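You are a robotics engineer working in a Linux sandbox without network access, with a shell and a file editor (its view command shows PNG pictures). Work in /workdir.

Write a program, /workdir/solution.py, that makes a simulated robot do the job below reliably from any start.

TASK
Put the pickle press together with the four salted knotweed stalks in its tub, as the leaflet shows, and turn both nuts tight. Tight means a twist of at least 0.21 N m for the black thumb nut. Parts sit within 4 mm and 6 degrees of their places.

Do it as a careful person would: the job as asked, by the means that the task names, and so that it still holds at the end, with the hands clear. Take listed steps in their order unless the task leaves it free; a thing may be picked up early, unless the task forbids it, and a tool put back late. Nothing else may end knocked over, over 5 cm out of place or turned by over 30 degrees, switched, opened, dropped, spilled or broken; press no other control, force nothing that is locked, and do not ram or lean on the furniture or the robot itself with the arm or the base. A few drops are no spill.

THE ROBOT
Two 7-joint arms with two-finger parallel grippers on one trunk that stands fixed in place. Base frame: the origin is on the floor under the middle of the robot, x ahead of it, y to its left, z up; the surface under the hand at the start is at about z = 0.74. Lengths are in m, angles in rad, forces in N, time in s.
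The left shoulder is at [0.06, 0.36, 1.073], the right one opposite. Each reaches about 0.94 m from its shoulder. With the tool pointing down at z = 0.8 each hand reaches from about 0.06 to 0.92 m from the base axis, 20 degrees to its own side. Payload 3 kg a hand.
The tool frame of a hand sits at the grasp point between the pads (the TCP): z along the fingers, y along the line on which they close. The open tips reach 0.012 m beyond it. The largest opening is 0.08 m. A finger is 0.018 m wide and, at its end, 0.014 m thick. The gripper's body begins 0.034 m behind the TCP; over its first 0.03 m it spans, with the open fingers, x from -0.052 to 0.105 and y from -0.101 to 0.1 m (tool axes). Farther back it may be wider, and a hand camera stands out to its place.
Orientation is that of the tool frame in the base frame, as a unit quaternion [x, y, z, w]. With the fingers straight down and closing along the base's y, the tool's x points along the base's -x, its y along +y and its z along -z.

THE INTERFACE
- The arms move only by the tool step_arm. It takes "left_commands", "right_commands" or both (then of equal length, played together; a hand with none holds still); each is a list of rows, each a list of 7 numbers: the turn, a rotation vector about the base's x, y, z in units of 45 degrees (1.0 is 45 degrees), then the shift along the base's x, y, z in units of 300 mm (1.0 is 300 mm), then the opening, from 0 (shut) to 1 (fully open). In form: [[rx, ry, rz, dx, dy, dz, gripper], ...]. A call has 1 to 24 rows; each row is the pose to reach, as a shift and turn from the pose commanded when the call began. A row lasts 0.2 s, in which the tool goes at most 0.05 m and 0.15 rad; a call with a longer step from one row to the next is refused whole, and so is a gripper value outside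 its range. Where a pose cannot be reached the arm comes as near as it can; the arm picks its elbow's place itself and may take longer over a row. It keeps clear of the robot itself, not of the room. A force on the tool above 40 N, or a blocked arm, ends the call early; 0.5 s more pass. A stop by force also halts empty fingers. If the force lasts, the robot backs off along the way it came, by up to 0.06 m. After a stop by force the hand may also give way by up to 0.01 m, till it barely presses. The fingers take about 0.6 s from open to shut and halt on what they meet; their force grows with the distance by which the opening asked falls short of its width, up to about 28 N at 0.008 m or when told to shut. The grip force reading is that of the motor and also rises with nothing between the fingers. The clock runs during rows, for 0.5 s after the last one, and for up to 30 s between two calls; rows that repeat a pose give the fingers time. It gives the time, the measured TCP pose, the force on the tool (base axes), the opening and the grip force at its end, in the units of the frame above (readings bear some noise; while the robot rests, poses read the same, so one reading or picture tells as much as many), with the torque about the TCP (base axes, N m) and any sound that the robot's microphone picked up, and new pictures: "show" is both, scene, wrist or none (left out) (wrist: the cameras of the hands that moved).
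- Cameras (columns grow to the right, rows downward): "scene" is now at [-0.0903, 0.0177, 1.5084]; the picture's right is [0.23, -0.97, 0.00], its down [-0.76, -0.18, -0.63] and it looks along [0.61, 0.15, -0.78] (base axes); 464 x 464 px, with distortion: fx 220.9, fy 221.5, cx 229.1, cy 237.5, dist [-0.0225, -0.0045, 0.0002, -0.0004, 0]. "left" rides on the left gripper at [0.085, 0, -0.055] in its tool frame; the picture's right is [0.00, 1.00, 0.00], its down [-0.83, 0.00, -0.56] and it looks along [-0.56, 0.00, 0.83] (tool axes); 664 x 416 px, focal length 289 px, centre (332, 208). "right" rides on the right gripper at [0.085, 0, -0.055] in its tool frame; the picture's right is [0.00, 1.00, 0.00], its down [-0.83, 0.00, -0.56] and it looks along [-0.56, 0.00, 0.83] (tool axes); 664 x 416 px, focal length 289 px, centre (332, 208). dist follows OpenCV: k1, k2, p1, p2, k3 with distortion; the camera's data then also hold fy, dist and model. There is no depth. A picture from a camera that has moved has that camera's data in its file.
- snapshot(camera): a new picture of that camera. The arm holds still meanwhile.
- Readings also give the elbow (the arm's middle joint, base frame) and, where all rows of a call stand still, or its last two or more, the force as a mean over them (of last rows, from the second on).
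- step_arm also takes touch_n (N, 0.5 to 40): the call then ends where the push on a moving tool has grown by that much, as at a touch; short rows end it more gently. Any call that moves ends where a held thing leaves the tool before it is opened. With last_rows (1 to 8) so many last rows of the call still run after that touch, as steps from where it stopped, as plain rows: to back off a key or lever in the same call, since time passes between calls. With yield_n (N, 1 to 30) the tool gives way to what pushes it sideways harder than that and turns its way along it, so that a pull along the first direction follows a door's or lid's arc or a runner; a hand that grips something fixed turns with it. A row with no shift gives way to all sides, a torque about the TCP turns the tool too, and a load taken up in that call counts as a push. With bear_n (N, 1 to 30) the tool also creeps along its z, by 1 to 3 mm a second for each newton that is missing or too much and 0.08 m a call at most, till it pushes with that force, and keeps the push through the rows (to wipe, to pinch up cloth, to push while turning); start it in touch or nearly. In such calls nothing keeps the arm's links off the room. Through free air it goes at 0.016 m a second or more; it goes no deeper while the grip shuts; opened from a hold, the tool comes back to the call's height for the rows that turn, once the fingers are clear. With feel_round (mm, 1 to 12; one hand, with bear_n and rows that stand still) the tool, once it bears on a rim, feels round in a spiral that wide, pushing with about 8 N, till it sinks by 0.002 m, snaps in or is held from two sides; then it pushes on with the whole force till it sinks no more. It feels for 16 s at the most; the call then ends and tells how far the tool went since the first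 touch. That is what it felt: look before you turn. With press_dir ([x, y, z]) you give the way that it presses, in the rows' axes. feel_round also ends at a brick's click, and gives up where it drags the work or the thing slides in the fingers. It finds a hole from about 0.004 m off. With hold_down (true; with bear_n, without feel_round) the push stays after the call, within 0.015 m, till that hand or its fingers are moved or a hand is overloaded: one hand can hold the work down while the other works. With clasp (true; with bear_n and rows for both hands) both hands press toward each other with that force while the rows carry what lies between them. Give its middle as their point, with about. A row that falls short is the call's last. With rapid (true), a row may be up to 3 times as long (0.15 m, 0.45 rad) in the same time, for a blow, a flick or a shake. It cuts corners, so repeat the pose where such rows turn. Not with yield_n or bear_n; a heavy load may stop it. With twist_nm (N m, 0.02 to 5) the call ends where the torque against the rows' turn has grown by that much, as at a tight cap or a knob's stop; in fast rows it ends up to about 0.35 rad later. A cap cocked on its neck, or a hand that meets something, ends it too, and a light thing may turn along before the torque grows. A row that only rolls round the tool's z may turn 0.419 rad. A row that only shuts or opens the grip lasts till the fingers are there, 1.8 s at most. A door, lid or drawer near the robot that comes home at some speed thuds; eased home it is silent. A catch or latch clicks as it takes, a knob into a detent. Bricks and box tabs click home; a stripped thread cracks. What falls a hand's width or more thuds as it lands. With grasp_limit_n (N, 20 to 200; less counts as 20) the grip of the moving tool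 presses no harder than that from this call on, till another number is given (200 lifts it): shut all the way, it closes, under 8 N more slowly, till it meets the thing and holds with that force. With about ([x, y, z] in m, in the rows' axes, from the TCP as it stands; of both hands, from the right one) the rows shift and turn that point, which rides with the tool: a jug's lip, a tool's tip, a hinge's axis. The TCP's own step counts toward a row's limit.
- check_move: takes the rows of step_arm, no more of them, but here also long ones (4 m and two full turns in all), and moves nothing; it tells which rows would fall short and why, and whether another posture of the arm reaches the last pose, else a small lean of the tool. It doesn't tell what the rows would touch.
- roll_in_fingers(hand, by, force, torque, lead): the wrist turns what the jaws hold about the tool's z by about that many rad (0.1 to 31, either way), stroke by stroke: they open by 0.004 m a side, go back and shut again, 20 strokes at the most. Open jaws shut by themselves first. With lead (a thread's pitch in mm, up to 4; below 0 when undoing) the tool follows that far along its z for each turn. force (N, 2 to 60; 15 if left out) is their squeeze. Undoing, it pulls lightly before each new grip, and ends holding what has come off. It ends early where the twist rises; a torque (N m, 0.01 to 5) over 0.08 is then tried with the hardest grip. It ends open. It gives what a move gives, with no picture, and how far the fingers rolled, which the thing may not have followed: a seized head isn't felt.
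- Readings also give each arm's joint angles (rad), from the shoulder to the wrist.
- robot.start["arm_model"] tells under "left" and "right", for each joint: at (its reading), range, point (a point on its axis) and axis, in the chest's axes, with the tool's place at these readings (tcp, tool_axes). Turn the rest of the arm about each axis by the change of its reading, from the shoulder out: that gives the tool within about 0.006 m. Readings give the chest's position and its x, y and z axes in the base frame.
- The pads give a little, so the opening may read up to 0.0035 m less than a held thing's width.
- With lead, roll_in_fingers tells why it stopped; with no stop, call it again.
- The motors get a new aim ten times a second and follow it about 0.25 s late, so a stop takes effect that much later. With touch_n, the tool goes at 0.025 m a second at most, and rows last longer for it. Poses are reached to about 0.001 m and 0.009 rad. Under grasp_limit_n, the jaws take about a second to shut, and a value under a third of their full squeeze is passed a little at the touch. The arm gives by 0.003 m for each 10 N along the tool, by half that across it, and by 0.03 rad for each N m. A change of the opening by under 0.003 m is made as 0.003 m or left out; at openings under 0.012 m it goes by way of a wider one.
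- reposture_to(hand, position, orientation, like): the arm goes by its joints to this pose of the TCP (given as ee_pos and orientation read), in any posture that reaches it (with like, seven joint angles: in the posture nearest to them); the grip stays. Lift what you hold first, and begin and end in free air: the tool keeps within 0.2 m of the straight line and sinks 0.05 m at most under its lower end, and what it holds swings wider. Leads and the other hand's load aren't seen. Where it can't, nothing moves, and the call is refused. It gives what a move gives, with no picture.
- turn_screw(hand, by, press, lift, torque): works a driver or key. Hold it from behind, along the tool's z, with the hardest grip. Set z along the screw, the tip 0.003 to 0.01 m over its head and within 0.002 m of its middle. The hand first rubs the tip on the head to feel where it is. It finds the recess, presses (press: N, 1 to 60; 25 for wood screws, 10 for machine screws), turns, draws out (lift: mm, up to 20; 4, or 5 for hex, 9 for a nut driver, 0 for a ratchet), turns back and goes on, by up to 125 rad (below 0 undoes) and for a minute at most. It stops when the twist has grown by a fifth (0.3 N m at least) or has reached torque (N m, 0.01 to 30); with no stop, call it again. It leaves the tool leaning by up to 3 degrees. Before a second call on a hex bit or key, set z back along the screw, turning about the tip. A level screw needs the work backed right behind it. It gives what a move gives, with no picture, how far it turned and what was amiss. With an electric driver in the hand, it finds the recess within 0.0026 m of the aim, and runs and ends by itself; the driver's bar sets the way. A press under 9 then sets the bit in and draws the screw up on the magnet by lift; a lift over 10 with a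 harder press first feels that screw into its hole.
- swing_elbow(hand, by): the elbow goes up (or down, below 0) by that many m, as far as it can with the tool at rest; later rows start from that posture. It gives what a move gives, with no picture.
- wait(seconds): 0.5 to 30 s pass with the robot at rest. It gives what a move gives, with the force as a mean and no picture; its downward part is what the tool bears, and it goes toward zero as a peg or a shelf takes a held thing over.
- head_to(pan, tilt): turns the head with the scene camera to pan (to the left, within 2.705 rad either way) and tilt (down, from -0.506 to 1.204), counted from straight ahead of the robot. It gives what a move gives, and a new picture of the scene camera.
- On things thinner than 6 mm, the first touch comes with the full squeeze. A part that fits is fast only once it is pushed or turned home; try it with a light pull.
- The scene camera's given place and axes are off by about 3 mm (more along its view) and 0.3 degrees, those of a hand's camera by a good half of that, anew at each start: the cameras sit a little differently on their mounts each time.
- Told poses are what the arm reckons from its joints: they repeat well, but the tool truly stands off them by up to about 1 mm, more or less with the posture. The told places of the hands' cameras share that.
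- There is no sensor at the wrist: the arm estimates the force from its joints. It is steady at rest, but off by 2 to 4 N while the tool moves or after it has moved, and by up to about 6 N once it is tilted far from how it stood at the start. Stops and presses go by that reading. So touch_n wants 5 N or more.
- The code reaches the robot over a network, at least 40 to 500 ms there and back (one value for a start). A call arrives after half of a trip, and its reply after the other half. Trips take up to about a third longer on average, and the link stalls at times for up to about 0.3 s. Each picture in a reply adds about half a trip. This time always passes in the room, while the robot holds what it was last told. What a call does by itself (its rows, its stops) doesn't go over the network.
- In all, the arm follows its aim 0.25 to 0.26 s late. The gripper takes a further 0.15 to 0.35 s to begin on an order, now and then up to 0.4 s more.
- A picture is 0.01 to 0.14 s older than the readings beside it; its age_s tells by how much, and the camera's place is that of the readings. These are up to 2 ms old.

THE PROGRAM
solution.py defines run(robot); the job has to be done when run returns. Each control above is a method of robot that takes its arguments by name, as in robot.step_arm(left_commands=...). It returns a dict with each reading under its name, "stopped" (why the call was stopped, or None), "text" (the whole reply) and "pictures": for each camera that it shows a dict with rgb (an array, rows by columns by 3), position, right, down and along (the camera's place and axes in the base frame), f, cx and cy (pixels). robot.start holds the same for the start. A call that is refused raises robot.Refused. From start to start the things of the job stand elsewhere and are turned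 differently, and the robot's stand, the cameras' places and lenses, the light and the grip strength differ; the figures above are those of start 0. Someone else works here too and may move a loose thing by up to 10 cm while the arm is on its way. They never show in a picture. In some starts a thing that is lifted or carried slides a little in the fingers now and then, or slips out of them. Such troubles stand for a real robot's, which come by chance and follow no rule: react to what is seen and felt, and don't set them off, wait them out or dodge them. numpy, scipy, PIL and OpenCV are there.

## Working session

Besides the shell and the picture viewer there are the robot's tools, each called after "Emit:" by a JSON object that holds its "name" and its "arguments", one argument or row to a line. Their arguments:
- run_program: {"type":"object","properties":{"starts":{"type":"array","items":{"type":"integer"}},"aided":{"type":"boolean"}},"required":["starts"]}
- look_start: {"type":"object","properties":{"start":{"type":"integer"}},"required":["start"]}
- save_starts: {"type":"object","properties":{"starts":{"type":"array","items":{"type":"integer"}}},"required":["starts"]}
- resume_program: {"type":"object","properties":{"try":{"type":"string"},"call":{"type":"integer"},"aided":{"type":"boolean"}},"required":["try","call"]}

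Start 0 reads:
t: 0.0
left_ee_pos: [0.4855, 0.2554, 1.0734]
left_orientation: [0.0, 1.0, 0.0, 0.0]
left_wrist_force: [0.0, 0.0, 0.0]
left_wrist_torque: [0.0, 0.0, 0.0]
left_gripper_width: 0.08
left_gripper_force: 0.0
left_joint angles: [0.105, -0.332, 0.129, 2.419, 0.049, 1.054, 0.202]
left_elbow: [0.033, 0.3519, 1.3979]
right_ee_pos: [0.6024, -0.2029, 1.0465]
right_orientation: [0.0, 1.0, 0.0, 0.001]
right_wrist_force: [0.0, 0.0, 0.0]
right_wrist_torque: [0.0, 0.0, 0.0]
right_gripper_width: 0.08
right_gripper_force: 0.1
right_joint angles: [0.199, 0.073, 0.084, 2.044, -0.007, 1.023, 0.288]
right_elbow: [0.162, -0.332, 1.382]
chest position: [0.0, -0.0003, 1.073]
chest axes: [[1.0, 0.0, 0.0], [0.0, 1.0, 0.0], [0.0, 0.0, 1.0]]
head pan, tilt: [0.236, 0.895]
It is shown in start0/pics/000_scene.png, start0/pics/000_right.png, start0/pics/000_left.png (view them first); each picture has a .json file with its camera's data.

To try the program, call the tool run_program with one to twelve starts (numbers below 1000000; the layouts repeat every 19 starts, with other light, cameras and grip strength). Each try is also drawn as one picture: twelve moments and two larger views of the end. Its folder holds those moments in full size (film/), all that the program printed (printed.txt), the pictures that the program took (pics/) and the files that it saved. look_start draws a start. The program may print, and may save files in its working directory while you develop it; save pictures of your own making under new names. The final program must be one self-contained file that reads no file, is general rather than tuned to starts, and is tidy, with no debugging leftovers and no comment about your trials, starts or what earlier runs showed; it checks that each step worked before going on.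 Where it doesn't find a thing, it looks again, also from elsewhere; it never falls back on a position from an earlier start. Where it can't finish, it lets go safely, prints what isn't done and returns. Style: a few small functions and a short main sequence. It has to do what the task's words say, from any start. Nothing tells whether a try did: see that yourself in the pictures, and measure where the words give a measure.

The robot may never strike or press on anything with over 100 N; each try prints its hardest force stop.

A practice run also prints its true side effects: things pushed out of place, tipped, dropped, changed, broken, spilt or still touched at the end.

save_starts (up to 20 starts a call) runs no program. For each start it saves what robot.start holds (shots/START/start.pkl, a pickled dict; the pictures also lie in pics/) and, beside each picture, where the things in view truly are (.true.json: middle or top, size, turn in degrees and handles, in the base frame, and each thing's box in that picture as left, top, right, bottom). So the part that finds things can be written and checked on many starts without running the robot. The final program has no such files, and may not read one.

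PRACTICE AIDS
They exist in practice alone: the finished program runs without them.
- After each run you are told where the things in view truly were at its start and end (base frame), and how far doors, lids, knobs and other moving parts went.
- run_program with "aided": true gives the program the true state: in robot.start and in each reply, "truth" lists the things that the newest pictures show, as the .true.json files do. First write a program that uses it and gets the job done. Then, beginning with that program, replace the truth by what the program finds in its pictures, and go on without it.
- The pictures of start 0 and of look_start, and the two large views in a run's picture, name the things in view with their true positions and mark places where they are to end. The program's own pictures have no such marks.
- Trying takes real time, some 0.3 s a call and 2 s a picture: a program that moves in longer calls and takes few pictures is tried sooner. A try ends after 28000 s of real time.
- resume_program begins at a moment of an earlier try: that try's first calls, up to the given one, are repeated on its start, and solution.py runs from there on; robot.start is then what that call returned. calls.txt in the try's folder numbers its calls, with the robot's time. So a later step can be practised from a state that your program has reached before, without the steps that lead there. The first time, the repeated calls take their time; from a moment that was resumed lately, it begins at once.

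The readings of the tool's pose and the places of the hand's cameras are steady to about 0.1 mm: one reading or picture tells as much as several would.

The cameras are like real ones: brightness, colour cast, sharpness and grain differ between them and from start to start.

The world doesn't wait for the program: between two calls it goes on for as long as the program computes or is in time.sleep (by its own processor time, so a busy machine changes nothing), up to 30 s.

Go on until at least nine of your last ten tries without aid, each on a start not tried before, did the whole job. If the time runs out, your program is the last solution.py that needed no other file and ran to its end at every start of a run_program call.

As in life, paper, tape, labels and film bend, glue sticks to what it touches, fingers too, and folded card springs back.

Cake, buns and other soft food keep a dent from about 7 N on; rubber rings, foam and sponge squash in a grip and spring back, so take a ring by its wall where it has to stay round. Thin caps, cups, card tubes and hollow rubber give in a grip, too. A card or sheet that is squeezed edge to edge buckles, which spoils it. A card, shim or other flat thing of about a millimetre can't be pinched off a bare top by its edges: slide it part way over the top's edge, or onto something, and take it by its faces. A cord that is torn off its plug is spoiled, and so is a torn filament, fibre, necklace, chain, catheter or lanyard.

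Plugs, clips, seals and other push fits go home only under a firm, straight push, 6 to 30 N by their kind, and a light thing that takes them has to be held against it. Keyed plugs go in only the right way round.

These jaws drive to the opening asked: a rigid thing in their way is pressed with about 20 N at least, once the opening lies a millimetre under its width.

```bash
cd /workdir; ls -laR . | head -50; cat start0/pics/*.json
```

```text
.:
total 16
drwxr-xr-x  4 agent agent 4096 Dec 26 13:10 .
drwxr-xr-x 22 root  root  4096 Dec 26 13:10 ..
drwxr-xr-x  2 agent agent 4096 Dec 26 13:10 pics
drwxr-xr-x  3 agent agent 4096 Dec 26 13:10 start0

./pics:
total 8
drwxr-xr-x 2 agent agent 4096 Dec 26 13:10 .
drwxr-xr-x 4 agent agent 4096 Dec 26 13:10 ..

./start0:
total 12
drwxr-xr-x 3 agent agent 4096 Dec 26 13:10 .
drwxr-xr-x 4 agent agent 4096 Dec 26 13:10 ..
drwxr-xr-x 2 agent agent 4096 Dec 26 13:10 pics

./start0/pics:
total 1120
drwxr-xr-x 2 agent agent   4096 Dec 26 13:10 .
drwxr-xr-x 3 agent agent   4096 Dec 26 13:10 ..
-rw-r--r-- 1 agent agent    191 Jan  1  1970 000_left.json
-rw-r--r-- 1 agent agent 433270 Jan  1  1970 000_left.png
-rw-r--r-- 1 agent agent    195 Jan  1  1970 000_right.json
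-rw-r--r-- 1 agent agent 400544 Jan  1  1970 000_right.png
-rw-r--r-- 1 agent agent    276 Jan  1  1970 000_scene.json
-rw-r--r-- 1 agent agent 289702 Jan  1  1970 000_scene.png
{"position": [0.4002, 0.2554, 1.128], "right": [0.0, 1.0, 0.0003], "down": [0.8271, -0.0002, 0.5619], "along": [0.5619, 0.0003, -0.8271], "f": 289.2, "cx": 332.0, "cy": 208.0, "age_s": 0.019}{"position": [0.5174, -0.203, 1.1014], "right": [0.0001, 1.0, 0.0005], "down": [0.8263, -0.0003, 0.5632], "along": [0.5632, 0.0004, -0.8263], "f": 289.2, "cx": 332.0, "cy": 208.0, "age_s": 0.046}{"position": [-0.0903, 0.0177, 1.5084], "right": [0.2341, -0.9722, 0.0], "down": [-0.7584, -0.1826, -0.6257], "along": [0.6083, 0.1465, -0.78], "f": 220.9, "cx": 229.1, "cy": 237.5, "fy": 221.5, "dist": [-0.0225, -0.0045, 0.0002, -0.0004, 0], "model": "radial", "age_s": 0.05}
```

View /workdir/start0/pics/000_scene.png

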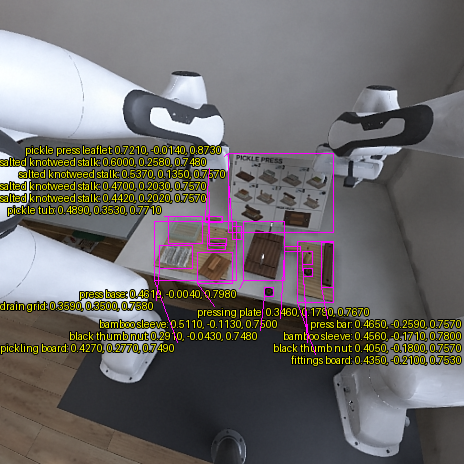

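View /workdir/start0/pics/000_right.png

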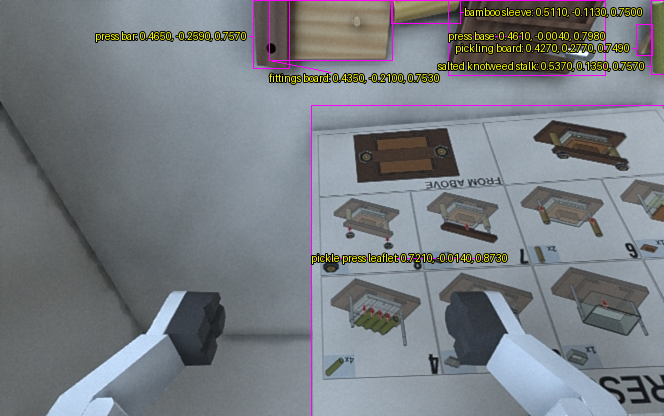

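View /workdir/start0/pics/000_left.png

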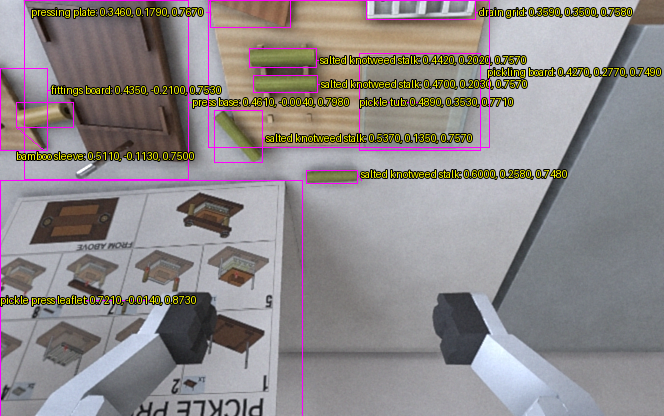

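Emit:
{"name": "save_starts", "arguments": {
  "starts": [0,1,2,3,4,5,6,7,8,9,10,11,12,13,14,15,16,17,18]
}}

```text
shots/0: start.pkl, pics/000_scene.true.json, pics/000_right.true.json, pics/000_left.true.json
shots/1: start.pkl, pics/000_scene.true.json, pics/000_right.true.json, pics/000_left.true.json
shots/2: start.pkl, pics/000_scene.true.json, pics/000_right.true.json, pics/000_left.true.json
shots/3: start.pkl, pics/000_scene.true.json, pics/000_right.true.json, pics/000_left.true.json
shots/4: start.pkl, pics/000_scene.true.json, pics/000_right.true.json, pics/000_left.true.json
shots/5: start.pkl, pics/000_scene.true.json, pics/000_right.true.json, pics/000_left.true.json
shots/6: start.pkl, pics/000_scene.true.json, pics/000_right.true.json, pics/000_left.true.json
shots/7: start.pkl, pics/000_scene.true.json, pics/000_right.true.json, pics/000_left.true.json
shots/8: start.pkl, pics/000_scene.true.json, pics/000_right.true.json, pics/000_left.true.json
shots/9: start.pkl, pics/000_scene.true.json, pics/000_right.true.json, pics/000_left.true.json
shots/10: start.pkl, pics/000_scene.true.json, pics/000_right.true.json, pics/000_left.true.json
shots/11: start.pkl, pics/000_scene.true.json, pics/000_right.true.json, pics/000_left.true.json
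shots/12: start.pkl, pics/000_scene.true.json, pics/000_right.true.json, pics/000_left.true.json
shots/13: start.pkl, pics/000_scene.true.json, pics/000_right.true.json, pics/000_left.true.json
shots/14: start.pkl, pics/000_scene.true.json, pics/000_right.true.json, pics/000_left.true.json
shots/15: start.pkl, pics/000_scene.true.json, pics/000_right.true.json, pics/000_left.true.json
shots/16: start.pkl, pics/000_scene.true.json, pics/000_right.true.json, pics/000_left.true.json
shots/17: start.pkl, pics/000_scene.true.json, pics/000_right.true.json, pics/000_left.true.json
shots/18: start.pkl, pics/000_scene.true.json, pics/000_right.true.json, pics/000_left.true.json
```

```bash
cd /workdir; ls -R shots | head -40; nproc; free -g; python3 -c "import cv2, scipy, numpy, sys; print(cv2.__version__, scipy.__version__, numpy.__version__, sys.version)"; pip list 2>/dev/null
```

```text
shots:
0
1
10
11
12
13
14
15
16
17
18
2
3
4
5
6
7
8
9

shots/0:
pics
start.pkl

shots/0/pics:
000_left.json
000_left.png
000_left.true.json
000_right.json
000_right.png
000_right.true.json
000_scene.json
000_scene.png
000_scene.true.json

shots/1:
pics
start.pkl

2
               total        used        free      shared  buff/cache   available
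Mem:               3           0           3           0           0           3
Swap:              0           0           0
4.12.0 1.16.1 2.3.5 3.13.15 (main, Aug  5 2026, 12:25:43) [GCC 15.3.0]
```

```bash
cd /workdir; cat shots/0/pics/000_scene.true.json; echo; python3 -c "
import pickle
s=pickle.load(open('shots/0/start.pkl','rb'))
for k,v in s.items():
    if k=='pictures':
        for c,p in v.items(): print(c,{a:(b.shape if a=='rgb' else b) for a,b in p.items()})
    else: print(k,repr(v))
"
```

```text
{"time_s": 0.0, "things": [{"name": "press base", "centre": [0.461, -0.004, 0.798], "size": [0.215, 0.13, 0.116], "yaw": -5.0, "tilt": 0, "foot_top_z": [0.74, 0.856], "box": [243, 221, 284, 280]}, {"name": "pickle tub", "centre": [0.489, 0.353, 0.771], "size": [0.12, 0.1, 0.045], "yaw": -88.0, "tilt": 0, "foot_top_z": [0.749, 0.794], "box": [168, 216, 202, 243]}, {"name": "drain grid", "centre": [0.359, 0.35, 0.758], "size": [0.111, 0.089, 0.019], "yaw": -88.0, "tilt": 0, "foot_top_z": [0.749, 0.768], "box": [159, 245, 192, 268]}, {"name": "pressing plate", "centre": [0.346, 0.179, 0.767], "size": [0.111, 0.09, 0.036], "yaw": 163.0, "tilt": 0, "foot_top_z": [0.749, 0.785], "box": [197, 252, 232, 283]}, {"name": "salted knotweed stalk", "centre": [0.442, 0.202, 0.757], "size": [0.074, 0.017, 0.017], "yaw": -88.0, "tilt": 5, "foot_top_z": [0.748, 0.767], "box": [207, 243, 225, 249]}, {"name": "salted knotweed stalk", "centre": [0.47, 0.203, 0.757], "size": [0.074, 0.017, 0.017], "yaw": -88.0, "tilt": 5, "foot_top_z": [0.748, 0.767], "box": [209, 238, 226, 245]}, {"name": "salted knotweed stalk", "centre": [0.537, 0.135, 0.757], "size": [0.074, 0.017, 0.017], "yaw": -147.0, "tilt": 8, "foot_top_z": [0.748, 0.767], "box": [232, 226, 241, 239]}, {"name": "salted knotweed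 stalk", "centre": [0.6, 0.258, 0.748], "size": [0.074, 0.017, 0.017], "yaw": 93.0, "tilt": 0, "foot_top_z": [0.74, 0.757], "box": [205, 216, 222, 222]}, {"name": "press bar", "centre": [0.465, -0.259, 0.757], "size": [0.2, 0.032, 0.016], "yaw": -5.0, "tilt": 0, "foot_top_z": [0.749, 0.765], "box": [321, 242, 333, 287]}, {"name": "bamboo sleeve", "centre": [0.511, -0.113, 0.75], "size": [0.021, 0.021, 0.062], "yaw": 10.0, "tilt": 90, "foot_top_z": [0.736, 0.763], "box": [284, 246, 300, 251]}, {"name": "bamboo sleeve", "centre": [0.456, -0.171, 0.78], "size": [0.021, 0.021, 0.062], "yaw": -70.0, "tilt": 0, "foot_top_z": [0.749, 0.81], "box": [302, 251, 312, 264]}, {"name": "black thumb nut", "centre": [0.405, -0.18, 0.757], "size": [0.033, 0.029, 0.017], "yaw": 90.0, "tilt": 0, "foot_top_z": [0.749, 0.766], "box": [303, 268, 312, 276]}, {"name": "black thumb nut", "centre": [0.291, -0.043, 0.748], "size": [0.033, 0.029, 0.017], "yaw": -18.0, "tilt": 0, "foot_top_z": [0.74, 0.757], "box": [264, 287, 273, 296]}, {"name": "pickle press leaflet", "centre": [0.721, -0.014, 0.873], "size": [0.42, 0.193, 0.265], "yaw": -86.0, "tilt": 0, "foot_top_z": [0.74, 1.005], "box": [228, 153, 333, 232]}, {"name": "pickling board", "centre": [0.427, 0.277, 0.749], "size": [0.3, 0.25, 0.018], "yaw": -88.0, "tilt": 0, "foot_top_z": [0.74, 0.757], "box": [154, 221, 236, 280]}, {"name": "fittings board", "centre": [0.435, -0.21, 0.753], "size": [0.13, 0.25, 0.026], "yaw": -90.0, "tilt": 0, "foot_top_z": [0.74, 0.766], "box": [297, 241, 333, 302]}]}
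stopped None
text 't: 0.0\nleft_ee_pos: [0.4855, 0.2554, 1.0734]\nleft_orientation: [0.0, 1.0, 0.0, 0.0]\nleft_wrist_force: [0.0, 0.0, 0.0]\nleft_wrist_torque: [0.0, 0.0, 0.0]\nleft_gripper_width: 0.08\nleft_gripper_force: 0.0\nleft_joint angles: [0.105, -0.332, 0.129, 2.419, 0.049, 1.054, 0.202]\nleft_elbow: [0.033, 0.3519, 1.3979]\nright_ee_pos: [0.6024, -0.2029, 1.0465]\nright_orientation: [0.0, 1.0, 0.0, 0.001]\nright_wrist_force: [0.0, 0.0, 0.0]\nright_wrist_torque: [0.0, 0.0, 0.0]\nright_gripper_width: 0.08\nright_gripper_force: 0.1\nright_joint angles: [0.199, 0.073, 0.084, 2.044, -0.007, 1.023, 0.288]\nright_elbow: [0.162, -0.332, 1.382]\nchest position: [0.0, -0.0003, 1.073]\nchest axes: [[1.0, 0.0, 0.0], [0.0, 1.0, 0.0], [0.0, 0.0, 1.0]]\nhead pan, tilt: [0.236, 0.895]'
t 0.0
left_ee_pos [0.4855, 0.2554, 1.0734]
left_orientation [0.0, 1.0, 0.0, 0.0]
left_wrist_force [0.0, 0.0, 0.0]
left_wrist_torque [0.0, 0.0, 0.0]
left_gripper_width 0.08
left_gripper_force 0.0
left_joint angles [0.105, -0.332, 0.129, 2.419, 0.049, 1.054, 0.202]
left_elbow [0.033, 0.3519, 1.3979]
right_ee_pos [0.6024, -0.2029, 1.0465]
right_orientation [0.0, 1.0, 0.0, 0.001]
right_wrist_force [0.0, 0.0, 0.0]
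right_wrist_torque [0.0, 0.0, 0.0]
right_gripper_width 0.08
right_gripper_force 0.1
right_joint angles [0.199, 0.073, 0.084, 2.044, -0.007, 1.023, 0.288]
right_elbow [0.162, -0.332, 1.382]
chest position [0.0, -0.0003, 1.073]
chest axes [[1.0, 0.0, 0.0], [0.0, 1.0, 0.0], [0.0, 0.0, 1.0]]
head pan, tilt [0.236, 0.895]
scene {'position': array([-0.0903,  0.0177,  1.5084]), 'right': array([ 0.2341, -0.9722,  0.    ]), 'down': array([-0.7584, -0.1826, -0.6257]), 'along': array([ 0.6083,  0.1465, -0.78  ]), 'f': 220.9, 'cx': 229.1, 'cy': 237.5, 'fy': 221.5, 'dist': array([-0.0225, -0.0045,  0.0002, -0.0004,  0.    ]), 'model': 'radial', 'age_s': 0.05, 'rgb': (464, 464, 3)}
right {'position': array([ 0.5174, -0.203 ,  1.1014]), 'right': array([1.e-04, 1.e+00, 5.e-04]), 'down': array([ 8.263e-01, -3.000e-04,  5.632e-01]), 'along': array([ 5.632e-01,  4.000e-04, -8.263e-01]), 'f': 289.2, 'cx': 332.0, 'cy': 208.0, 'age_s': 0.046, 'rgb': (416, 664, 3)}
left {'position': array([0.4002, 0.2554, 1.128 ]), 'right': array([0.e+00, 1.e+00, 3.e-04]), 'down': array([ 8.271e-01, -2.000e-04,  5.619e-01]), 'along': array([ 5.619e-01,  3.000e-04, -8.271e-01]), 'f': 289.2, 'cx': 332.0, 'cy': 208.0, 'age_s': 0.019, 'rgb': (416, 664, 3)}
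arm_model {'left': {'at': [0.10437, -0.33249, 0.12881, 2.41815, 0.048, 1.05331, 0.20176], 'range': [[-2.86234, 2.86234], [-1.72788, 1.72788], [-2.86234, 2.86234], [0.10472, 3.03687], [-2.86234, 2.86234], [-0.57596, 3.12414], [-3.64774, 2.07694]], 'point': [[0.06, 0.36, 0.0], [0.06, 0.36, 0.0], [-0.0426, 0.3708, 0.2987], [0.0332, 0.3521, 0.3254], [0.3993, 0.2729, 0.2072], [0.3993, 0.2729, 0.2072], [0.4856, 0.2553, 0.1003]], 'axis': [[0.0, 0.0, -1.0], [0.1043, 0.9946, 0.0], [0.3246, -0.034, -0.9452], [0.2242, 0.9736, 0.0419], [-0.8516, 0.1748, 0.4943], [0.2012, 0.9796, 0.0002], [-0.0005, -0.0001, 1.0]], 'slides': [False, False, False, False, False, False, False], 'tcp': [0.4856, 0.2553, 0.0003], 'tool_axes': [[-1.0, 0.0008, -0.0005], [0.0008, 1.0, 0.0001], [0.0005, 0.0001, -1.0]]}, 'right': {'at': [0.19897, 0.07295, 0.0843, 2.04396, -0.00716, 1.02294, 0.28763], 'range': [[-2.86234, 2.86234], [-1.72788, 1.72788], [-2.86234, 2.86234], [0.10472, 3.03687], [-2.86234, 2.86234], [-0.57596, 3.12414], [-3.64774, 2.07694]], 'point': [[0.06, -0.36, 0.0], [0.06, -0.36, 0.0], [0.0826, -0.3555, 0.3152], [0.1616, -0.3324, 0.3092], [0.5176, -0.228, 0.1803], [0.5176, -0.228, 0.1803], [0.6022, -0.2031, 0.0735]], 'axis': [[0.0, 0.0, 1.0], [-0.1977, 0.9803, 0.0], [0.0714, 0.0144, 0.9973], [-0.2793, 0.9602, 0.0061], [0.8198, 0.2418, -0.5191], [-0.2829, 0.9591, 0.0], [0.002, 0.0006, -1.0]], 'slides': [False, False, False, False, False, False, False], 'tcp': [0.6024, -0.203, -0.0265], 'tool_axes': [[-1.0, 0.0009, -0.002], [0.0009, 1.0, 0.0006], [0.002, 0.0006, -1.0]]}}
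```

```bash
cd /workdir; mkdir -p v; python3 -c "
import cv2,numpy as np
ims=[cv2.imread(f'shots/{i}/pics/000_scene.png') for i in range(19)]
im=cv2.resize(ims[0][130:330,120:360],None,fx=5,fy=5,interpolation=cv2.INTER_CUBIC)
cv2.imwrite('v/a.png',im)
t=[cv2.resize(i[110:350,70:390],None,fx=1.5,fy=1.5,interpolation=cv2.INTER_CUBIC) for i in ims]+[np.zeros((360,480,3),np.uint8)]
cv2.imwrite('v/b.png',np.vstack([np.hstack(t[r*4:r*4+4]) for r in range(5)]))
"
```

```text
(no output)
```

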